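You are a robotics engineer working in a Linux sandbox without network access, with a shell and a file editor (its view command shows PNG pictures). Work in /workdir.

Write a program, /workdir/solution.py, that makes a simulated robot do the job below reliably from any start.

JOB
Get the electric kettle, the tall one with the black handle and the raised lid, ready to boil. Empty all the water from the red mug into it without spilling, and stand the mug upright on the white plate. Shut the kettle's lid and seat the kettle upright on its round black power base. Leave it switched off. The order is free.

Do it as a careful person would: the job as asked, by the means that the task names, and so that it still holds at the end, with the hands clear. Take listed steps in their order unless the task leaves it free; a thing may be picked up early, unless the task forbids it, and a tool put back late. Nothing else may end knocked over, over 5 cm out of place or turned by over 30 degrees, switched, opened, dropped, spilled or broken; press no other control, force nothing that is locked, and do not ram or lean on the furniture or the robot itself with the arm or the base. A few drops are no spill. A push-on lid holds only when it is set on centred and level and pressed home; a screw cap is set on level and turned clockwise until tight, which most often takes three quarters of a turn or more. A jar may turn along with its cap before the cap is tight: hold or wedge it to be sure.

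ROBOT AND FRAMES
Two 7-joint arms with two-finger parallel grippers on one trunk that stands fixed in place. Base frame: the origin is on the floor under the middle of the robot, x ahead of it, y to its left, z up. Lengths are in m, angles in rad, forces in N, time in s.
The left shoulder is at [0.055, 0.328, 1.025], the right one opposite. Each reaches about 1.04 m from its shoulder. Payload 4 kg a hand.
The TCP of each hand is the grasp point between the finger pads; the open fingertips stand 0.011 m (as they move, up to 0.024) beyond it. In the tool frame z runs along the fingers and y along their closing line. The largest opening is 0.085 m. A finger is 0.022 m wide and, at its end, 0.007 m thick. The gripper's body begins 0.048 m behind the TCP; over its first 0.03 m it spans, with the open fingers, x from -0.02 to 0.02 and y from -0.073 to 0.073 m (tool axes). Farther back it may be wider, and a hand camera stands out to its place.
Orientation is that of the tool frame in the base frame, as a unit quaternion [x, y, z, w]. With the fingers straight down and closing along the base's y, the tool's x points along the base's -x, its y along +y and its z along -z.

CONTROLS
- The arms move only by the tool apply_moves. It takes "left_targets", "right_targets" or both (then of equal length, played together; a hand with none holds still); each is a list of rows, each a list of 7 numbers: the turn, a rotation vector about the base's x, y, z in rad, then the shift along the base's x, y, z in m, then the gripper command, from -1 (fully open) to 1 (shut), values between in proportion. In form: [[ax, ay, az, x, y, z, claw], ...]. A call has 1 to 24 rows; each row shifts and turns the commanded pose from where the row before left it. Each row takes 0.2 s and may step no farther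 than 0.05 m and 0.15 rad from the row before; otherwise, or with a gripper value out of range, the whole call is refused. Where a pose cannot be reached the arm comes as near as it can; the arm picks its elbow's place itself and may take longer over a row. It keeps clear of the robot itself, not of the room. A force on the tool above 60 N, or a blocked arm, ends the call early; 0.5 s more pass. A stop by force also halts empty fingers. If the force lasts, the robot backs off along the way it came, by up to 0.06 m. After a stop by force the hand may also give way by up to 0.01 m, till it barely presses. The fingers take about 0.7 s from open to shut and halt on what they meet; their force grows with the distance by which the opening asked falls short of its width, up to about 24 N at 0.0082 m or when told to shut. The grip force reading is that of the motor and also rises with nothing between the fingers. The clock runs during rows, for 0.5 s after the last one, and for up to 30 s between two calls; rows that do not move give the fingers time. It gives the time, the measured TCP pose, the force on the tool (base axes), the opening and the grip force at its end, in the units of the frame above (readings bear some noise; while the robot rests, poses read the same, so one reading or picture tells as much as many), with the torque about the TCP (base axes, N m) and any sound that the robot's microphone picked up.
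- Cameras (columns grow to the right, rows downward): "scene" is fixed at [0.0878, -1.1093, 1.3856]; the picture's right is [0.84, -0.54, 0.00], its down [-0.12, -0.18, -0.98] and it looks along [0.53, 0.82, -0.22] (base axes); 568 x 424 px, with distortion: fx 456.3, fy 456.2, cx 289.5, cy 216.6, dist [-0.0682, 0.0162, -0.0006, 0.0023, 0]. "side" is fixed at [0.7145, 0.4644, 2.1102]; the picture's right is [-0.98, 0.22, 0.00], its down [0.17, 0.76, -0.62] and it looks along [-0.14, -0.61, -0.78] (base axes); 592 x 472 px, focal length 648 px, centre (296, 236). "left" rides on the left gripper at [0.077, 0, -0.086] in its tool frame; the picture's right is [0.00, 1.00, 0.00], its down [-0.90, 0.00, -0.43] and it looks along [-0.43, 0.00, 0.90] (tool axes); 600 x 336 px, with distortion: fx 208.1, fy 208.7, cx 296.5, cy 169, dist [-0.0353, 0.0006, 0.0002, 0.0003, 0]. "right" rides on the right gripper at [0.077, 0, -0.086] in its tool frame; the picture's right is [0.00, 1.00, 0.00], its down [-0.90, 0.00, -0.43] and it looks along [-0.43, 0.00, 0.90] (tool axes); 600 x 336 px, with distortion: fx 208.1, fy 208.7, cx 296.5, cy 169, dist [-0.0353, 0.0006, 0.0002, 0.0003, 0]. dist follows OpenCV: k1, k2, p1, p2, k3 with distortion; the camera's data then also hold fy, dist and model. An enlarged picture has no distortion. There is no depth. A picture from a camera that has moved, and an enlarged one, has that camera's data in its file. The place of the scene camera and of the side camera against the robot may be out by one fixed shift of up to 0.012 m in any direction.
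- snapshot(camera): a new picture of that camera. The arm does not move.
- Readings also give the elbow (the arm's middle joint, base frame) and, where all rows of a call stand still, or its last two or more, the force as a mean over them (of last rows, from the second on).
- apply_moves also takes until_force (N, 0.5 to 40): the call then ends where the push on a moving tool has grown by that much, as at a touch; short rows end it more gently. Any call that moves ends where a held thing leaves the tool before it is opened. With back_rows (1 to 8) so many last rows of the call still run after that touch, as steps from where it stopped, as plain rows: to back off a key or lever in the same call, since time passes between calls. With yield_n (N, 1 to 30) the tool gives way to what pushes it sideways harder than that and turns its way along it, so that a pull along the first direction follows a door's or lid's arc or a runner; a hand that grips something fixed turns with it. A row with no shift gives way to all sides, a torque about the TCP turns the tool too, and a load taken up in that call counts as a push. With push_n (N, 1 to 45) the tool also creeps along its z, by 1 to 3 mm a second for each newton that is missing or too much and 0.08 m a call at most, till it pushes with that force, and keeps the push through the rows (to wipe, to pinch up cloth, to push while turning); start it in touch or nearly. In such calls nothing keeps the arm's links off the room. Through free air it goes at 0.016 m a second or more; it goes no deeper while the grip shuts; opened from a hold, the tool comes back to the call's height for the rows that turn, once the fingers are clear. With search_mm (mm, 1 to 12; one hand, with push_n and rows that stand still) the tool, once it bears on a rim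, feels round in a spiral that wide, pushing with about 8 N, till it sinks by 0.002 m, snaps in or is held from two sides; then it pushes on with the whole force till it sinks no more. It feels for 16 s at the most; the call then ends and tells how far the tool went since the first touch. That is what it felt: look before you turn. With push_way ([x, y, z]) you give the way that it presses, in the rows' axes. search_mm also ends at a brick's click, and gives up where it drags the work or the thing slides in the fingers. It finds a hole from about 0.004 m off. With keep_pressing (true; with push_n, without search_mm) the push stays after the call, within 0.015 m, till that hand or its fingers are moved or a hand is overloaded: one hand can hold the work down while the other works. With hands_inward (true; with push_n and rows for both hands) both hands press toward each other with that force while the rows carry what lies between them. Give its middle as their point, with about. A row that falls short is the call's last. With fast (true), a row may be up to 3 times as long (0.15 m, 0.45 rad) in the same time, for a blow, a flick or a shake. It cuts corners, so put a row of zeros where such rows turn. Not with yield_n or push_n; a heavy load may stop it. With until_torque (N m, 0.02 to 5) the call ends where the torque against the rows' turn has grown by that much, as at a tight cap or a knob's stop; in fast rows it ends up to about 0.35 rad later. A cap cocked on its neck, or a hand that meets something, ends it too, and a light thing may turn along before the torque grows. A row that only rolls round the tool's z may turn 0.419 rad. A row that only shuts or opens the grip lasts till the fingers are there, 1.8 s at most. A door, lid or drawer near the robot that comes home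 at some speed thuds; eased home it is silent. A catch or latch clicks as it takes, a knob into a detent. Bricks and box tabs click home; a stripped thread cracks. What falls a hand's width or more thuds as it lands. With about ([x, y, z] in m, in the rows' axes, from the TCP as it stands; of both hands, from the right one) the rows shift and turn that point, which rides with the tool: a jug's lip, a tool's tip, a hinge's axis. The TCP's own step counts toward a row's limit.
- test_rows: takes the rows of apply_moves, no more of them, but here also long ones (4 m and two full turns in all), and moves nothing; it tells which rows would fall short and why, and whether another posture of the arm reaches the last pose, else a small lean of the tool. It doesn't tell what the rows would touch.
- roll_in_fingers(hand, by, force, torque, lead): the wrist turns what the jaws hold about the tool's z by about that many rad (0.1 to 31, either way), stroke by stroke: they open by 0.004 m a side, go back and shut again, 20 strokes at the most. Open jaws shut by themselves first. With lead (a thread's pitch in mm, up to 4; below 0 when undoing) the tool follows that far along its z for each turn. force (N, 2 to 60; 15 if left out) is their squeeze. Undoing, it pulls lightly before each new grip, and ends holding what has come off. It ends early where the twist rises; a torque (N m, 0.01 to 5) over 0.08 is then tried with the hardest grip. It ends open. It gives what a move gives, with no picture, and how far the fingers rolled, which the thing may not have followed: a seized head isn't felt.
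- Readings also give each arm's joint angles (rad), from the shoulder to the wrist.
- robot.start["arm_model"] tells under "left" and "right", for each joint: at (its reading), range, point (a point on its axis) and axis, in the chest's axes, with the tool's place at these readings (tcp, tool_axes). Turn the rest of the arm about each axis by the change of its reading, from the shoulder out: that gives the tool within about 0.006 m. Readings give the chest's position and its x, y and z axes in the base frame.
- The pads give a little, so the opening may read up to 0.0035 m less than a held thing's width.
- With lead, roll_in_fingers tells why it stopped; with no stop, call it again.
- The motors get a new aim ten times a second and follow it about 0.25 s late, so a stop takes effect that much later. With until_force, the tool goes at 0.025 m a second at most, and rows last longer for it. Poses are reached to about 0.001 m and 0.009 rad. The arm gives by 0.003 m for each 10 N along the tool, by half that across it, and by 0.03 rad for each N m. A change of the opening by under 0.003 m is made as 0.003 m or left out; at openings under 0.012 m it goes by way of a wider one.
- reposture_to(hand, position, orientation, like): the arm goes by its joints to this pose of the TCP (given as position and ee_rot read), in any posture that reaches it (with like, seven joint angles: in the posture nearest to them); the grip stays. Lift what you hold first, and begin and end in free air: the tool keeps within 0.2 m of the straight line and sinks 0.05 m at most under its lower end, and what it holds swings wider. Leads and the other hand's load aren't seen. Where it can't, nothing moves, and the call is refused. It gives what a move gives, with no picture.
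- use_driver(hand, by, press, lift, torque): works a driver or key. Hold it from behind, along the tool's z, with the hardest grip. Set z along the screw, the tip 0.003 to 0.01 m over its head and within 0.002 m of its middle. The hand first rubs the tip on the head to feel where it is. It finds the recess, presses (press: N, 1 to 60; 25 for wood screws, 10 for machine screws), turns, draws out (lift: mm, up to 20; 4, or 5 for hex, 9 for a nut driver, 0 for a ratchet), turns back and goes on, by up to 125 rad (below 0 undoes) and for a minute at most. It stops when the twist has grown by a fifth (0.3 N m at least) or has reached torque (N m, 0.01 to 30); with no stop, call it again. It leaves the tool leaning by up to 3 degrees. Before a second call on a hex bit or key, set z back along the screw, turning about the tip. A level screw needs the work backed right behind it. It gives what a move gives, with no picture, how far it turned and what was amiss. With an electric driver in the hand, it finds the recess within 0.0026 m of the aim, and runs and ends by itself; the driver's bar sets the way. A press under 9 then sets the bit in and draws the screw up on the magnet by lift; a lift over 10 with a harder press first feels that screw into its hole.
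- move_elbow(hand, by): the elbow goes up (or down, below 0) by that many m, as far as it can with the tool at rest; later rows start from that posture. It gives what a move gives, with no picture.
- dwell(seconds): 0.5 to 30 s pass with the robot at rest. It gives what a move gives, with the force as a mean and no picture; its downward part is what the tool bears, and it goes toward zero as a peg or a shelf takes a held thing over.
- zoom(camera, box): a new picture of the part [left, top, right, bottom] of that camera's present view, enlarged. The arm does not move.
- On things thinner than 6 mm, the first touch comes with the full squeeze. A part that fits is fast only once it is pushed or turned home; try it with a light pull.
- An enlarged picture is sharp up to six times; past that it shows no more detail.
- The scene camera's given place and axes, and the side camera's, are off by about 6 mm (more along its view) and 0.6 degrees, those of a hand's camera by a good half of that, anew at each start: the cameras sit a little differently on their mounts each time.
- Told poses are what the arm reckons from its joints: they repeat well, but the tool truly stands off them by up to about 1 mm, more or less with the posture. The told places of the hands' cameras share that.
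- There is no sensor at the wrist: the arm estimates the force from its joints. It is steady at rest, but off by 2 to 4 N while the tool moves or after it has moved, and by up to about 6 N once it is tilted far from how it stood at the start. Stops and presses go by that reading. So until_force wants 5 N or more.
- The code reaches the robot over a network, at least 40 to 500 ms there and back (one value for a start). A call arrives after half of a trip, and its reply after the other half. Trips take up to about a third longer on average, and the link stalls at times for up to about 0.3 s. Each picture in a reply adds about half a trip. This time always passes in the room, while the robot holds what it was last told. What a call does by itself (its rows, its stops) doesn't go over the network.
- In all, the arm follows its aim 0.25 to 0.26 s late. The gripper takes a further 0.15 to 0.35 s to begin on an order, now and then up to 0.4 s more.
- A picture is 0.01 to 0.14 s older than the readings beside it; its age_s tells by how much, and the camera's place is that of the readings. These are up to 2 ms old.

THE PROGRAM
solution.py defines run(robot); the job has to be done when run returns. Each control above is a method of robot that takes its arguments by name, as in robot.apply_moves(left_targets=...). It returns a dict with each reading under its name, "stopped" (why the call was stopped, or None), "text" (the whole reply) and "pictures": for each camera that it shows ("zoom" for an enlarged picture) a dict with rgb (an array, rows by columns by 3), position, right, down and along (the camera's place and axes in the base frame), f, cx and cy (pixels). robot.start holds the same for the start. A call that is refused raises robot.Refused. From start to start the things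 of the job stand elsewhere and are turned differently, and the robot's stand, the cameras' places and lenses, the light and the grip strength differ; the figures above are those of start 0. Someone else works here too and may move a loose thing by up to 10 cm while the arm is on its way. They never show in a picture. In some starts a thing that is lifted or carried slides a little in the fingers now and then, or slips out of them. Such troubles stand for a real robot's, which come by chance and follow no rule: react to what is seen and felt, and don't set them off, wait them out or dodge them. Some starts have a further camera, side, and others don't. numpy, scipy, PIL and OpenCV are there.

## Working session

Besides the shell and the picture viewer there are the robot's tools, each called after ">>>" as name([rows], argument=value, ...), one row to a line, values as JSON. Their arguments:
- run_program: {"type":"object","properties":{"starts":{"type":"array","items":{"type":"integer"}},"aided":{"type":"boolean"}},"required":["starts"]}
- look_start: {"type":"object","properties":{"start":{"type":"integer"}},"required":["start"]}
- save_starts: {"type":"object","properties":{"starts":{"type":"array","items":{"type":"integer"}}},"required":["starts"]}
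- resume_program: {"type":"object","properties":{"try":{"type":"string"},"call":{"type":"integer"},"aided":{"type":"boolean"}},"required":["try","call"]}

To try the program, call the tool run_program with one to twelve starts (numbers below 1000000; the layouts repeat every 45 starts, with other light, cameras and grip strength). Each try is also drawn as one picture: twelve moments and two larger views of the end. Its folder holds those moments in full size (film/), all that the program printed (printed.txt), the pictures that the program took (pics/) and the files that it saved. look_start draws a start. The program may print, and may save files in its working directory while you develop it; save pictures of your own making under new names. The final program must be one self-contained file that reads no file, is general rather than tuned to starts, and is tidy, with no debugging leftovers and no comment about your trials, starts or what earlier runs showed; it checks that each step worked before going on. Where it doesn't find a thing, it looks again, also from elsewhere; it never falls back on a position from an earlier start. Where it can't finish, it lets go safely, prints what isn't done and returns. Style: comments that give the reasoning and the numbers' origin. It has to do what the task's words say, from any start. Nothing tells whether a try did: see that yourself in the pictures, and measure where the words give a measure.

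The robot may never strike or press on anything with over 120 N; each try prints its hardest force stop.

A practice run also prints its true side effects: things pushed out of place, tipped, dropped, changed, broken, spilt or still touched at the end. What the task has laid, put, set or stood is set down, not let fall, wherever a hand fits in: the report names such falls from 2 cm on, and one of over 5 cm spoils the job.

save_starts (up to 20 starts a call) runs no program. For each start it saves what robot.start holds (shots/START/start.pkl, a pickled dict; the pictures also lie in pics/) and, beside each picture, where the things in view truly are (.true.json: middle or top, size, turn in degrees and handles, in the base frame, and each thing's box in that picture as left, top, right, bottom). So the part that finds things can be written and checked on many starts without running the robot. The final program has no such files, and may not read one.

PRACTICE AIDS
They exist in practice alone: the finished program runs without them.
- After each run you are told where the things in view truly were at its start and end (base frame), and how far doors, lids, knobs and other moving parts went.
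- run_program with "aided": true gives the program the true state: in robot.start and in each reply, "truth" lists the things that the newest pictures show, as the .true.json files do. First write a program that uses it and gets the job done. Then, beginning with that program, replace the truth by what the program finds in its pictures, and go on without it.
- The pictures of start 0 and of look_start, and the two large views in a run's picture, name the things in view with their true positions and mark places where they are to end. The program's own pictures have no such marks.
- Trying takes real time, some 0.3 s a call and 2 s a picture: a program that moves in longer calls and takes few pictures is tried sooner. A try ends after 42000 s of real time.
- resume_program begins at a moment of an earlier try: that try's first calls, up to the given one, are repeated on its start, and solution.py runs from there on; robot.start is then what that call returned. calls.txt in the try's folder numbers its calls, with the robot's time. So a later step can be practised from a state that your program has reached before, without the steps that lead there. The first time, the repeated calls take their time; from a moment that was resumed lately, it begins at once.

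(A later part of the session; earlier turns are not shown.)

>>> run_program(starts=[797364,434468,406364,966361,922736,517760,712286,288582,252884,922592,217039,202020], aided=false)

```text
start 797364: the program ran to its end; ended at 560 s after 439 calls; force stops 0; side effects: none; picture: runs/032_start797364/film.png
truly, at the start (base frame, m): mug middle [0.517, -0.263, 0.967], turned 3.0 degrees; electric kettle middle [0.58, -0.013, 1.031], turned -105.0 degrees; side plate middle [0.557, -0.507, 0.93], turned 25.0 degrees; kettle lid middle [0.575, -0.032, 1.195], turned to 81.9 degrees (shut 0.0, open 82.0); kettle base middle [0.803, -0.379, 0.931], turned 3.0 degrees; hob screw middle [0.586, 0.3, 0.923], turned -87.0 degrees; hob screw middle [0.59, 0.39, 0.928], turned -90.0 degrees; hob screw middle [0.612, 0.332, 0.923], turned 47.0 degrees; insulating tape middle [0.6, 0.17, 0.929], turned -90.0 degrees; kettle switch middle [0.563, -0.078, 0.942], turned to -0.0 degrees (shut 0.0, open 14.0); tool drawer middle [0.515, 0.369, 0.774], slid to 0.0 (shut 0.0, open 0.42); screw dish middle [0.72, 0.37, 0.933], turned -90.0 degrees; hob screw middle [0.724, 0.385, 0.927], turned 48.0 degrees; kettle cord middle [0.734, -0.262, 0.928]; cooker knob middle [0.725, 0.2, 0.931], turned 178.0 degrees; cooker knob middle [0.75, 0.28, 0.931], turned -115.0 degrees
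truly, at the end (base frame, m): mug middle [0.557, -0.525, 0.974], turned -90.0 degrees; electric kettle middle [0.788, -0.351, 1.047], turned 122.0 degrees; side plate middle [0.557, -0.507, 0.93], turned 25.0 degrees; kettle lid middle [0.803, -0.376, 1.155], turned to -0.0 degrees (shut 0.0, open 82.0); kettle base middle [0.803, -0.379, 0.931], turned 3.0 degrees; microwave door middle [0.625, -0.863, 1.11], turned to 0.0 degrees (shut 0.0, open 95.0)
truly, parts that move: kettle lid turns from 0 (shut) to 82 (open) degrees: 81.9 at the start, -0 to 81.9 on the way, -0 at the end; kettle switch turns from 0 (shut) to 14 (open) degrees: -0 at the start, -0 to -0 on the way, 0 at the end; tool drawer slides from 0 (shut) to 420 (open) mm: 0 at the start, 0 to 0 on the way, 0 at the end; microwave door turns from 0 (shut) to 95 (open) degrees: 0 at the start, 0 to 0 on the way, 0 at the end; extension switch turns from -10 (shut) to 10 (open) degrees: 10 at the start, 10 to 10 on the way, 10 at the end
Done: mug emptied and on the plate, lid shut, kettle on its base.

start 434468: the program ran to its end; ended at 421 s after 477 calls; force stops 0; side effects: none; picture: runs/032_start434468/film.png
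truly, at the start (base frame, m): mug middle [0.46, -0.284, 0.967], turned -174.0 degrees; electric kettle middle [0.586, -0.038, 1.031], turned -101.0 degrees; side plate middle [0.615, -0.582, 0.93], turned -173.0 degrees; kettle lid middle [0.583, -0.057, 1.195], turned to 81.9 degrees (shut 0.0, open 82.0); kettle base middle [0.72, -0.262, 0.946], turned -135.0 degrees; hob screw middle [0.54, 0.34, 0.928], turned -90.0 degrees; hob screw middle [0.536, 0.25, 0.923], turned -87.0 degrees; hob screw middle [0.562, 0.282, 0.923], turned 47.0 degrees; blanking cap middle [0.57, 0.47, 0.944], turned -90.0 degrees; gas union middle [0.57, 0.47, 0.935], turned -90.0 degrees; insulating tape middle [0.55, 0.12, 0.929], turned -90.0 degrees; screw dish middle [0.67, 0.32, 0.933], turned -90.0 degrees; kettle switch middle [0.573, -0.103, 0.942], turned to -0.0 degrees (shut 0.0, open 14.0); hob screw middle [0.674, 0.335, 0.927], turned 48.0 degrees; tool drawer middle [0.465, 0.319, 0.774], slid to 0.0 (shut 0.0, open 0.42); cross-head screwdriver middle [0.5, 0.68, 0.934], turned 86.0 degrees
truly, at the end (base frame, m): mug middle [0.599, -0.588, 0.974], turned -161.0 degrees; electric kettle middle [0.686, -0.225, 1.058], turned 142.0 degrees; side plate middle [0.615, -0.582, 0.93], turned -173.0 degrees; kettle lid middle [0.7, -0.23, 1.169], turned to -0.0 degrees (shut 0.0, open 82.0); kettle base middle [0.721, -0.265, 0.942], turned -134.0 degrees; blanking cap middle [0.57, 0.47, 0.944], turned -90.0 degrees; microwave door middle [0.575, -0.913, 1.11], turned to 0.0 degrees (shut 0.0, open 95.0); hob screw middle [0.562, 0.282, 0.923], turned 47.0 degrees; gas union middle [0.57, 0.47, 0.935], turned -90.0 degrees; hob screw middle [0.536, 0.25, 0.923],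 turned -87.0 degrees
truly, parts that move: kettle lid turns from 0 (shut) to 82 (open) degrees: 81.9 at the start, -0 to 82 on the way, -0 at the end; kettle switch turns from 0 (shut) to 14 (open) degrees: -0 at the start, -0 to -0 on the way, -0 at the end; tool drawer slides from 0 (shut) to 420 (open) mm: 0 at the start, 0 to 0 on the way, 0 at the end; microwave door turns from 0 (shut) to 95 (open) degrees: 0 at the start, 0 to 0 on the way, 0 at the end; extension switch turns from -10 (shut) to 10 (open) degrees: 10 at the start, 10 to 10 on the way, 10 at the end
Done: mug emptied and on the plate, lid shut, kettle on its base.

start 406364: the program ran to its end; ended at 616 s after 484 calls; force stops 0; side effects: none; picture: runs/032_start406364/film.png
truly, at the start (base frame, m): mug middle [0.53, -0.234, 0.967], turned 147.0 degrees; electric kettle middle [0.535, -0.002, 1.031], turned 159.0 degrees; side plate middle [0.603, -0.442, 0.93], turned 10.0 degrees; kettle lid middle [0.517, 0.004, 1.195], turned to 81.9 degrees (shut 0.0, open 82.0); kettle base middle [0.931, -0.565, 0.931], turned -90.0 degrees; hob screw middle [0.586, 0.3, 0.923], turned -87.0 degrees; hob screw middle [0.59, 0.39, 0.928], turned -90.0 degrees; hob screw middle [0.612, 0.332, 0.923], turned 47.0 degrees; insulating tape middle [0.6, 0.17, 0.929], turned -90.0 degrees; blanking cap middle [0.62, 0.52, 0.944], turned -90.0 degrees; gas union middle [0.62, 0.52, 0.935], turned -90.0 degrees; kettle switch middle [0.473, 0.022, 0.942], turned to -0.0 degrees (shut 0.0, open 14.0); tool drawer middle [0.515, 0.369, 0.774], slid to 0.0 (shut 0.0, open 0.42); screw dish middle [0.72, 0.37, 0.933], turned -90.0 degrees; cooker knob middle [0.725, 0.2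, 0.931], turned 178.0 degrees; cooker knob middle [0.75, 0.28, 0.931], turned -115.0 degrees
truly, at the end (base frame, m): mug middle [0.61, -0.457, 0.974], turned -71.0 degrees; electric kettle middle [0.922, -0.535, 1.047], turned 114.0 degrees; side plate middle [0.603, -0.442, 0.93], turned 10.0 degrees; kettle lid middle [0.933, -0.562, 1.155], turned to -0.0 degrees (shut 0.0, open 82.0); kettle base middle [0.931, -0.565, 0.931], turned -90.0 degrees; microwave door middle [0.625, -0.863, 1.11], turned to 0.0 degrees (shut 0.0, open 95.0)
truly, parts that move: kettle lid turns from 0 (shut) to 82 (open) degrees: 81.9 at the start, -0 to 81.9 on the way, -0 at the end; kettle switch turns from 0 (shut) to 14 (open) degrees: -0 at the start, -0 to -0 on the way, 0 at the end; tool drawer slides from 0 (shut) to 420 (open) mm: 0 at the start, 0 to 0 on the way, 0 at the end; microwave door turns from 0 (shut) to 95 (open) degrees: 0 at the start, 0 to 0 on the way, 0 at the end; extension switch turns from -10 (shut) to 10 (open) degrees: 10 at the start, 10 to 10 on the way, 10 at the end
Done: mug emptied and on the plate, lid shut, kettle on its base.

start 966361: the program ran to its end; ended at 713 s after 497 calls; force stops 0; side effects: none; picture: runs/032_start966361/film.png
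truly, at the start (base frame, m): mug middle [0.619, -0.193, 0.967], turned -14.0 degrees; electric kettle middle [0.643, 0.055, 1.031], turned -96.0 degrees; side plate middle [0.648, -0.395, 0.93], turned 78.0 degrees; kettle lid middle [0.642, 0.036, 1.195], turned to 81.9 degrees (shut 0.0, open 82.0); kettle base middle [0.895, -0.371, 0.934], turned 125.0 degrees; hob screw middle [0.686, 0.35, 0.923], turned -87.0 degrees; hob screw middle [0.69, 0.44, 0.928], turned -90.0 degrees; hob screw middle [0.712, 0.382, 0.923], turned 47.0 degrees; insulating tape middle [0.7, 0.22, 0.929], turned -90.0 degrees; tool drawer middle [0.615, 0.419, 0.774], slid to 0.0 (shut 0.0, open 0.42)
truly, at the end (base frame, m): mug middle [0.638, -0.383, 0.974], turned 130.0 degrees; electric kettle middle [0.874, -0.397, 1.047], turned -131.0 degrees; side plate middle [0.648, -0.395, 0.93], turned 78.0 degrees; kettle lid middle [0.893, -0.376, 1.155], turned to -0.0 degrees (shut 0.0, open 82.0); kettle base middle [0.895, -0.371, 0.931], turned 125.0 degrees; pan support middle [0.215, -0.771, 1.053], turned -127.0 degrees; microwave door middle [0.725, -0.813, 1.11], turned to 0.0 degrees (shut 0.0, open 95.0)
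truly, parts that move: kettle lid turns from 0 (shut) to 82 (open) degrees: 81.9 at the start, -0 to 82 on the way, -0 at the end; tool drawer slides from 0 (shut) to 420 (open) mm: 0 at the start, 0 to 0 on the way, 0 at the end; microwave door turns from 0 (shut) to 95 (open) degrees: 0 at the start, 0 to 0 on the way, 0 at the end; kettle switch turns from 0 (shut) to 14 (open) degrees: -0 at the start, -0 to -0 on the way, 0 at the end; extension switch turns from -10 (shut) to 10 (open) degrees: 10 at the start, 10 to 10 on the way, 10 at the end
Done: mug emptied and on the plate, lid shut, kettle on its base.

start 922736: the program ran to its end; ended at 347 s after 400 calls; force stops 0; side effects: none; picture: runs/032_start922736/film.png
truly, at the start (base frame, m): mug middle [0.504, -0.21, 0.967], turned -122.0 degrees; electric kettle middle [0.645, 0.008, 1.031], turned 113.0 degrees; side plate middle [0.552, -0.466, 0.93], turned 111.0 degrees; kettle lid middle [0.637, 0.025, 1.195], turned to 81.9 degrees (shut 0.0, open 82.0); kettle base middle [0.84, -0.334, 0.931], turned -107.0 degrees; hob screw middle [0.586, 0.3, 0.923], turned -87.0 degrees; hob screw middle [0.59, 0.39, 0.928], turned -90.0 degrees; hob screw middle [0.612, 0.332, 0.923], turned 47.0 degrees; insulating tape middle [0.6, 0.17, 0.929], turned -90.0 degrees; blanking cap middle [0.62, 0.52, 0.944], turned -90.0 degrees; gas union middle [0.62, 0.52, 0.935], turned -90.0 degrees; tool drawer middle [0.515, 0.369, 0.774], slid to 0.0 (shut 0.0, open 0.42); hob screw middle [0.704, 0.37, 0.932], turned -90.0 degrees; screw dish middle [0.72, 0.37, 0.933], turned -90.0 degrees; kettle switch middle [0.619, 0.069, 0.942], turned to 0.0 degrees (shut 0.0, open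 14.0); hob screw middle [0.724, 0.385, 0.927], turned 48.0 degrees
truly, at the end (base frame, m): mug middle [0.535, -0.472, 0.974], turned -161.0 degrees; electric kettle middle [0.833, -0.302, 1.047], turned 99.0 degrees; side plate middle [0.552, -0.466, 0.93], turned 111.0 degrees; kettle lid middle [0.836, -0.331, 1.155], turned to -0.0 degrees (shut 0.0, open 82.0); kettle base middle [0.84, -0.334, 0.931], turned -107.0 degrees; microwave door middle [0.625, -0.863, 1.11], turned to 0.0 degrees (shut 0.0, open 95.0)
truly, parts that move: kettle lid turns from 0 (shut) to 82 (open) degrees: 81.9 at the start, -0 to 81.9 on the way, -0 at the end; tool drawer slides from 0 (shut) to 420 (open) mm: 0 at the start, 0 to 0 on the way, 0 at the end; kettle switch turns from 0 (shut) to 14 (open) degrees: 0 at the start, 0 to 0 on the way, 0 at the end; microwave door turns from 0 (shut) to 95 (open) degrees: 0 at the start, 0 to 0 on the way, 0 at the end; extension switch turns from -10 (shut) to 10 (open) degrees: 10 at the start, 10 to 10 on the way, 10 at the end
Done: mug emptied and on the plate, lid shut, kettle on its base.

start 517760: the program ran to its end; ended at 347 s after 404 calls; force stops 0; side effects: none; picture: runs/032_start517760/film.png
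truly, at the start (base frame, m): mug middle [0.541, -0.249, 0.967], turned 34.0 degrees; electric kettle middle [0.565, -0.058, 1.031], turned 88.0 degrees; side plate middle [0.554, -0.455, 0.93], turned 15.0 degrees; kettle lid middle [0.565, -0.038, 1.195], turned to 81.9 degrees (shut 0.0, open 82.0); kettle base middle [0.831, -0.542, 0.931], turned -112.0 degrees; hob screw middle [0.59, 0.34, 0.928], turned -90.0 degrees; hob screw middle [0.586, 0.25, 0.923], turned -87.0 degrees; hob screw middle [0.612, 0.282, 0.923], turned 47.0 degrees; blanking cap middle [0.62, 0.47, 0.944], turned -90.0 degrees; gas union middle [0.62, 0.47, 0.935], turned -90.0 degrees; insulating tape middle [0.6, 0.12, 0.929], turned -90.0 degrees; tool drawer middle [0.515, 0.319, 0.774], slid to 0.0 (shut 0.0, open 0.42); cross-head screwdriver middle [0.55, 0.68, 0.934], turned 86.0 degrees; screw dish middle [0.72, 0.32, 0.933], turned -90.0 degrees; hob screw middle [0.724, 0.335, 0.927], turned 48.0 degrees; kettle switch middle [0.567, 0.009, 0.942], turned to -0.0 degrees (shut 0.0, open 14.0)
truly, at the end (base frame, m): mug middle [0.54, -0.46, 0.974], turned -162.0 degrees; electric kettle middle [0.825, -0.511, 1.047], turned 100.0 degrees; side plate middle [0.554, -0.455, 0.93], turned 15.0 degrees; kettle lid middle [0.83, -0.539, 1.155], turned to -0.0 degrees (shut 0.0, open 82.0); kettle base middle [0.831, -0.542, 0.931], turned -111.0 degrees; blanking cap middle [0.62, 0.47, 0.944], turned -90.0 degrees
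truly, parts that move: kettle lid turns from 0 (shut) to 82 (open) degrees: 81.9 at the start, -0 to 81.9 on the way, -0 at the end; tool drawer slides from 0 (shut) to 420 (open) mm: 0 at the start, 0 to 0 on the way, 0 at the end; kettle switch turns from 0 (shut) to 14 (open) degrees: -0 at the start, -0 to -0 on the way, 0 at the end; extension switch turns from -10 (shut) to 10 (open) degrees: 10 at the start, 10 to 10 on the way, 10 at the end
Done: mug emptied and on the plate, lid shut, kettle on its base.

start 712286: the program ran to its end; ended at 483 s after 399 calls; force stops 0; side effects: none; picture: runs/032_start712286/film.png
truly, at the start (base frame, m): mug middle [0.501, -0.221, 0.967], turned 42.0 degrees; electric kettle middle [0.581, 0.011, 1.031], turned -87.0 degrees; side plate middle [0.501, -0.494, 0.93], turned 128.0 degrees; kettle lid middle [0.582, -0.009, 1.195], turned to 81.9 degrees (shut 0.0, open 82.0); kettle base middle [0.762, -0.548, 0.931], turned -74.0 degrees; hob screw middle [0.536, 0.3, 0.923], turned -87.0 degrees; hob screw middle [0.54, 0.39, 0.928], turned -90.0 degrees; hob screw middle [0.562, 0.332, 0.923], turned 47.0 degrees; insulating tape middle [0.55, 0.17, 0.929], turned -90.0 degrees; hob screw middle [0.654, 0.37, 0.932], turned -90.0 degrees; screw dish middle [0.67, 0.37, 0.933], turned -90.0 degrees; hob screw middle [0.674, 0.385, 0.927], turned 48.0 degrees; tool drawer middle [0.465, 0.369, 0.774], slid to 0.0 (shut 0.0, open 0.42); kettle cord middle [0.683, -0.313, 0.927]; cooker knob middle [0.675, 0.2, 0.931], turned 178.0 degrees; cooker knob middle [0.7, 0.28, 0.931], turned -115.0 degrees
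truly, at the end (base frame, m): mug middle [0.516, -0.489, 0.974], turned 20.0 degrees; electric kettle middle [0.737, -0.569, 1.047], turned -141.0 degrees; side plate middle [0.501, -0.494, 0.93], turned 128.0 degrees; kettle lid middle [0.759, -0.552, 1.155], turned to -0.0 degrees (shut 0.0, open 82.0); kettle base middle [0.762, -0.548, 0.931], turned -74.0 degrees; microwave door middle [0.575, -0.863, 1.11], turned to 0.0 degrees (shut 0.0, open 95.0); blanking cap middle [0.57, 0.52, 0.944], turned -90.0 degrees
truly, parts that move: kettle lid turns from 0 (shut) to 82 (open) degrees: 81.9 at the start, -0 to 81.9 on the way, -0 at the end; tool drawer slides from 0 (shut) to 420 (open) mm: 0 at the start, 0 to 0 on the way, 0 at the end; microwave door turns from 0 (shut) to 95 (open) degrees: 0 at the start, 0 to 0 on the way, 0 at the end; kettle switch turns from 0 (shut) to 14 (open) degrees: -0 at the start, -0 to -0 on the way, 0 at the end; extension switch turns from -10 (shut) to 10 (open) degrees: 10 at the start, 10 to 10 on the way, 10 at the end
Done: mug emptied and on the plate, lid shut, kettle on its base.

start 288582: the program ran to its end; ended at 476 s after 457 calls; force stops 0; side effects: none; picture: runs/032_start288582/film.png
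truly, at the start (base frame, m): mug middle [0.489, -0.332, 0.967], turned -162.0 degrees; electric kettle middle [0.558, -0.108, 1.031], turned 39.0 degrees; side plate middle [0.52, -0.52, 0.93], turned -90.0 degrees; kettle lid middle [0.573, -0.095, 1.195], turned to 81.9 degrees (shut 0.0, open 82.0); kettle base middle [0.745, -0.583, 0.931], turned -43.0 degrees; hob screw middle [0.54, 0.29, 0.928], turned -90.0 degrees; blanking cap middle [0.57, 0.42, 0.944], turned -90.0 degrees; gas union middle [0.57, 0.42, 0.935], turned -90.0 degrees; hob screw middle [0.536, 0.2, 0.923], turned -87.0 degrees; hob screw middle [0.562, 0.232, 0.923], turned 47.0 degrees; cross-head screwdriver middle [0.5, 0.63, 0.934], turned 86.0 degrees; hob screw middle [0.654, 0.27, 0.932], turned -90.0 degrees; screw dish middle [0.67, 0.27, 0.933], turned -90.0 degrees; hob screw middle [0.674, 0.285, 0.927], turned 48.0 degrees; detail brush middle [0.64, 0.465, 0.928], turned -114.0 degrees; kettle cord middle [0.681, -0.394, 0.927]
truly, at the end (base frame, m): mug middle [0.521, -0.536, 0.974], turned -91.0 degrees; electric kettle middle [0.761, -0.555, 1.047], turned 57.0 degrees; side plate middle [0.52, -0.52, 0.93], turned -90.0 degrees; kettle lid middle [0.745, -0.579, 1.155], turned to -0.0 degrees (shut 0.0, open 82.0); kettle base middle [0.745, -0.583, 0.931], turned -43.0 degrees; blanking cap middle [0.57, 0.42, 0.944], turned -90.0 degrees; gas union middle [0.57, 0.42, 0.935], turned -90.0 degrees
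truly, parts that move: kettle lid turns from 0 (shut) to 82 (open) degrees: 81.9 at the start, -0 to 81.9 on the way, -0 at the end; tool drawer slides from 0 (shut) to 420 (open) mm: 0 at the start, 0 to 0 on the way, 0 at the end; kettle switch turns from 0 (shut) to 14 (open) degrees: -0 at the start, -0 to -0 on the way, 0 at the end; extension switch turns from -10 (shut) to 10 (open) degrees: 10 at the start, 10 to 10 on the way, 10 at the end; microwave door turns from 0 (shut) to 95 (open) degrees: 0 at the start, 0 to 0 on the way, 0 at the end
Done: mug emptied and on the plate, lid shut, kettle on its base.

start 252884: the program ran to its end; ended at 372 s after 374 calls; force stops 0; side effects: none; picture: runs/032_start252884/film.png
truly, at the start (base frame, m): mug middle [0.508, -0.347, 0.967], turned 65.0 degrees; electric kettle middle [0.581, -0.121, 1.031], turned -16.0 degrees; side plate middle [0.552, -0.643, 0.93], turned -106.0 degrees; kettle lid middle [0.6, -0.126, 1.195], turned to 81.9 degrees (shut 0.0, open 82.0); kettle base middle [0.797, -0.486, 0.931], turned 140.0 degrees; blanking cap middle [0.62, 0.37, 0.944], turned -90.0 degrees; hob screw middle [0.59, 0.24, 0.928], turned -90.0 degrees; gas union middle [0.62, 0.37, 0.935], turned -90.0 degrees; cross-head screwdriver middle [0.55, 0.58, 0.934], turned 86.0 degrees; hob screw middle [0.612, 0.182, 0.923], turned 47.0 degrees; hob screw middle [0.586, 0.15, 0.923], turned -87.0 degrees; kettle switch middle [0.645, -0.139, 0.942], turned to -0.0 degrees (shut 0.0, open 14.0); detail brush middle [0.69, 0.415, 0.928], turned -114.0 degrees; tool drawer middle [0.515, 0.219, 0.774], slid to 0.0 (shut 0.0, open 0.42); hob screw middle [0.704, 0.22, 0.932],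 turned -90.0 degrees; pliers middle [0.621, 0.598, 0.928], turned -81.0 degrees
truly, at the end (base frame, m): mug middle [0.568, -0.637, 0.974], turned 20.0 degrees; electric kettle middle [0.785, -0.516, 1.047], turned -108.0 degrees; side plate middle [0.552, -0.643, 0.93], turned -106.0 degrees; kettle lid middle [0.794, -0.489, 1.155], turned to -0.0 degrees (shut 0.0, open 82.0); kettle base middle [0.797, -0.486, 0.931], turned 139.0 degrees; blanking cap middle [0.62, 0.37, 0.944], turned -90.0 degrees; gas union middle [0.62, 0.37, 0.935], turned -90.0 degrees
truly, parts that move: kettle lid turns from 0 (shut) to 82 (open) degrees: 81.9 at the start, -0 to 81.9 on the way, -0 at the end; kettle switch turns from 0 (shut) to 14 (open) degrees: -0 at the start, -0 to -0 on the way, 0 at the end; tool drawer slides from 0 (shut) to 420 (open) mm: 0 at the start, 0 to 0 on the way, 0 at the end; extension switch turns from -10 (shut) to 10 (open) degrees: 10 at the start, 10 to 10 on the way, 10 at the end; microwave door turns from 0 (shut) to 95 (open) degrees: 0 at the start, 0 to 0 on the way, 0 at the end
Done: mug emptied and on the plate, lid shut, kettle on its base.

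start 922592: the program ran to its end; ended at 282 s after 354 calls; force stops 0; side effects: none; picture: runs/032_start922592/film.png
truly, at the start (base frame, m): mug middle [0.543, -0.176, 0.967], turned -28.0 degrees; electric kettle middle [0.538, 0.02, 1.031], turned 153.0 degrees; side plate middle [0.563, -0.471, 0.93], turned -21.0 degrees; kettle lid middle [0.521, 0.028, 1.195], turned to 81.9 degrees (shut 0.0, open 82.0); kettle base middle [0.674, -0.623, 0.931], turned 134.0 degrees; hob screw middle [0.586, 0.3, 0.923], turned -87.0 degrees; hob screw middle [0.59, 0.39, 0.928], turned -90.0 degrees; hob screw middle [0.612, 0.332, 0.923], turned 47.0 degrees; insulating tape middle [0.6, 0.17, 0.929], turned -90.0 degrees; kettle switch middle [0.479, 0.051, 0.942], turned to -0.0 degrees (shut 0.0, open 14.0); blanking cap middle [0.62, 0.52, 0.944], turned -90.0 degrees; gas union middle [0.62, 0.52, 0.935], turned -90.0 degrees; tool drawer middle [0.515, 0.369, 0.774], slid to 0.0 (shut 0.0, open 0.42); screw dish middle [0.72, 0.37, 0.933], turned -90.0 degrees; kettle cord middle [0.75, -0.303, 0.936]; cooker knob middle [0.725, 0.2, 0.931], turned 178.0 degrees
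truly, at the end (base frame, m): mug middle [0.546, -0.474, 0.974], turned -169.0 degrees; electric kettle middle [0.689, -0.596, 1.047], turned 59.0 degrees; side plate middle [0.563, -0.471, 0.93], turned -21.0 degrees; kettle lid middle [0.673, -0.62, 1.155], turned to -0.0 degrees (shut 0.0, open 82.0); kettle base middle [0.674, -0.623, 0.931], turned 134.0 degrees; microwave door middle [0.625, -0.863, 1.11], turned to 0.0 degrees (shut 0.0, open 95.0)
truly, parts that move: kettle lid turns from 0 (shut) to 82 (open) degrees: 81.9 at the start, -0 to 81.9 on the way, -0 at the end; kettle switch turns from 0 (shut) to 14 (open) degrees: -0 at the start, -0 to -0 on the way, 0 at the end; tool drawer slides from 0 (shut) to 420 (open) mm: 0 at the start, 0 to 0 on the way, 0 at the end; microwave door turns from 0 (shut) to 95 (open) degrees: 0 at the start, 0 to 0 on the way, 0 at the end; extension switch turns from -10 (shut) to 10 (open) degrees: 10 at the start, 10 to 10 on the way, 10 at the end
Done: mug emptied and on the plate, lid shut, kettle on its base.

start 217039: the program ran to its end; ended at 389 s after 437 calls; force stops 0; side effects: none; picture: runs/032_start217039/film.png
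truly, at the start (base frame, m): mug middle [0.572, -0.25, 0.967], turned -84.0 degrees; electric kettle middle [0.579, -0.048, 1.031], turned 23.0 degrees; side plate middle [0.569, -0.555, 0.93], turned 84.0 degrees; kettle lid middle [0.596, -0.04, 1.195], turned to 81.9 degrees (shut 0.0, open 82.0); kettle base middle [0.793, -0.346, 0.932], turned 169.0 degrees; hob screw middle [0.59, 0.34, 0.928], turned -90.0 degrees; hob screw middle [0.586, 0.25, 0.923], turned -87.0 degrees; hob screw middle [0.612, 0.282, 0.923], turned 47.0 degrees; blanking cap middle [0.62, 0.47, 0.944], turned -90.0 degrees; gas union middle [0.62, 0.47, 0.935], turned -90.0 degrees; insulating tape middle [0.6, 0.12, 0.929], turned -90.0 degrees; tool drawer middle [0.515, 0.319, 0.774], slid to 0.0 (shut 0.0, open 0.42); hob screw middle [0.704, 0.32, 0.932], turned -90.0 degrees; cross-head screwdriver middle [0.55, 0.68, 0.934], turned 86.0 degrees; screw dish middle [0.72, 0.32, 0.933], turned -90.0 degrees; hob screw middle [0.724, 0.335, 0.927], turned 48.0 degrees
truly, at the end (base frame, m): mug middle [0.552, -0.558, 0.974], turned -171.0 degrees; electric kettle middle [0.803, -0.316, 1.047], turned 69.0 degrees; side plate middle [0.569, -0.555, 0.93], turned 84.0 degrees; kettle lid middle [0.792, -0.343, 1.155], turned to -0.0 degrees (shut 0.0, open 82.0); kettle base middle [0.793, -0.346, 0.931], turned 169.0 degrees; blanking cap middle [0.62, 0.47, 0.944], turned -90.0 degrees
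truly, parts that move: kettle lid turns from 0 (shut) to 82 (open) degrees: 81.9 at the start, -0 to 81.9 on the way, -0 at the end; tool drawer slides from 0 (shut) to 420 (open) mm: 0 at the start, 0 to 0 on the way, 0 at the end; kettle switch turns from 0 (shut) to 14 (open) degrees: -0 at the start, -0 to -0 on the way, 0 at the end; extension switch turns from -10 (shut) to 10 (open) degrees: 10 at the start, 10 to 10 on the way, 10 at the end; microwave door turns from 0 (shut) to 95 (open) degrees: 0 at the start, 0 to 0 on the way, 0 at the end
Done: mug emptied and on the plate, lid shut, kettle on its base.

start 202020: the program ran to its end; ended at 390 s after 433 calls; force stops 0; side effects: none; picture: runs/032_start202020/film.png
truly, at the start (base frame, m): mug middle [0.444, -0.227, 0.967], turned 90.0 degrees; electric kettle middle [0.606, 0.004, 1.031], turned 123.0 degrees; side plate middle [0.476, -0.476, 0.93], turned -179.0 degrees; kettle lid middle [0.595, 0.02, 1.195], turned to 81.9 degrees (shut 0.0, open 82.0); kettle base middle [0.766, -0.332, 0.942], turned 55.0 degrees; hob screw middle [0.536, 0.3, 0.923], turned -87.0 degrees; hob screw middle [0.54, 0.39, 0.928], turned -90.0 degrees; hob screw middle [0.562, 0.332, 0.923], turned 47.0 degrees; insulating tape middle [0.55, 0.17, 0.929], turned -90.0 degrees; blanking cap middle [0.57, 0.52, 0.944], turned -90.0 degrees; gas union middle [0.57, 0.52, 0.935], turned -90.0 degrees; hob screw middle [0.654, 0.37, 0.932], turned -90.0 degrees; screw dish middle [0.67, 0.37, 0.933], turned -90.0 degrees; hob screw middle [0.68, 0.356, 0.932], turned -90.0 degrees; hob screw middle [0.674, 0.385, 0.927], turned 48.0 degrees; tool drawer middle [0.465, 0.369, 0.774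], slid to 0.0 (shut 0.0, open 0.42)
truly, at the end (base frame, m): mug middle [0.482, -0.49, 0.974], turned -71.0 degrees; electric kettle middle [0.767, -0.301, 1.052], turned 78.0 degrees; side plate middle [0.476, -0.476, 0.93], turned -179.0 degrees; kettle lid middle [0.754, -0.332, 1.159], turned to -0.0 degrees (shut 0.0, open 82.0); kettle base middle [0.767, -0.332, 0.936], turned 52.0 degrees; microwave door middle [0.575, -0.863, 1.11], turned to 0.0 degrees (shut 0.0, open 95.0); hob screw middle [0.562, 0.332, 0.923], turned 47.0 degrees; blanking cap middle [0.57, 0.52, 0.944], turned -90.0 degrees
truly, parts that move: kettle lid turns from 0 (shut) to 82 (open) degrees: 81.9 at the start, -0 to 81.9 on the way, -0 at the end; tool drawer slides from 0 (shut) to 420 (open) mm: 0 at the start, 0 to 0 on the way, 0 at the end; microwave door turns from 0 (shut) to 95 (open) degrees: 0 at the start, 0 to 0 on the way, 0 at the end; kettle switch turns from 0 (shut) to 14 (open) degrees: -0 at the start, -0 to -0 on the way, 0 at the end; extension switch turns from -10 (shut) to 10 (open) degrees: 10 at the start, 10 to 10 on the way, 10 at the end
Done: mug emptied and on the plate, lid shut, kettle on its base.
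```

```bash
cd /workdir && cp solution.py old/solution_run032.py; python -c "
from PIL import Image; print(Image.open('runs/032_start434468/film.png').size)"; tail -5 runs/032_start434468/calls.txt | cut -c1-200
```

```text
(1280, 1000)
473 420.1 s zoom
474 420.7 s zoom
475 420.9 s zoom
476 421.0 s zoom
477 421.2 s zoom
```

View /workdir/runs/032_start434468/film.png

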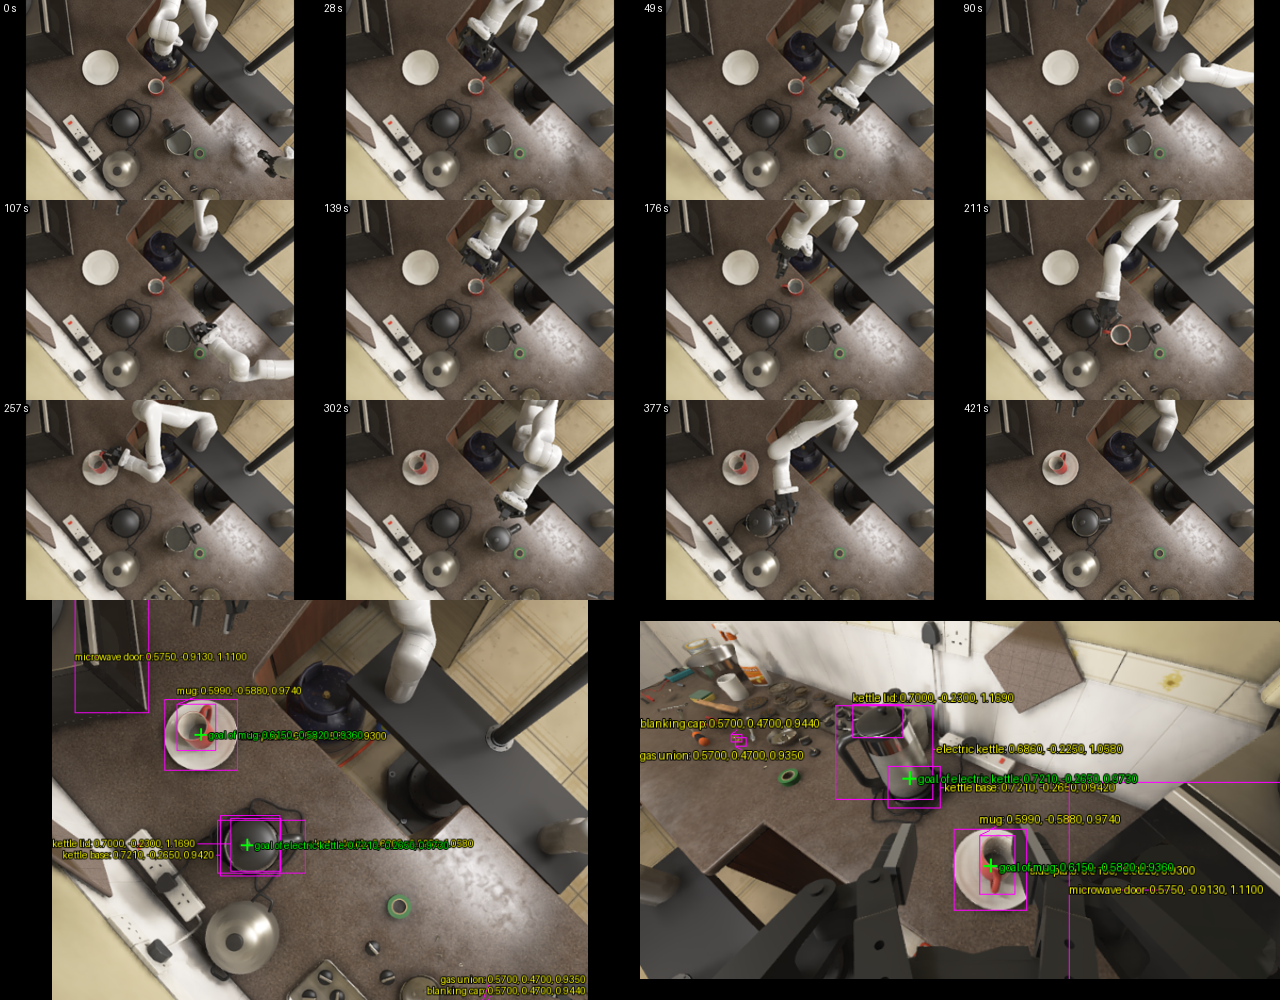

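```bash
cd /workdir && cat > v/ends.py <<'E'
import sys,glob,os,json,numpy as np
from PIL import Image, ImageDraw
run=sys.argv[1]; ds=sorted(glob.glob(f'runs/{run}_*'))[int(sys.argv[2]):int(sys.argv[3])]
W,H=300,190
out=Image.new('RGB',(W*5,H*2*len(ds)))
for r,d in enumerate(ds):
    al=sorted([f for f in glob.glob(d+'/pics/*.png')],key=lambda f:int(os.path.basename(f).split('_')[0]))
    last=al[-14:]
    pick=[last[i] for i in np.linspace(0,13,10).round().astype(int)]
    for k,f in enumerate(pick):
        im=Image.open(f).convert('RGB'); im.thumbnail((W,H)); out.paste(im,(k%5*W,(2*r+k//5)*H))
    ImageDraw.Draw(out).text((3,2*r*H+3),os.path.basename(d),fill='yellow')
out.save(sys.argv[4])
E
python v/ends.py 032 0 4 v/a.png; python v/ends.py 032 4 8 v/b.png; python v/ends.py 032 8 12 v/c.png
```

```text
(no output)
```

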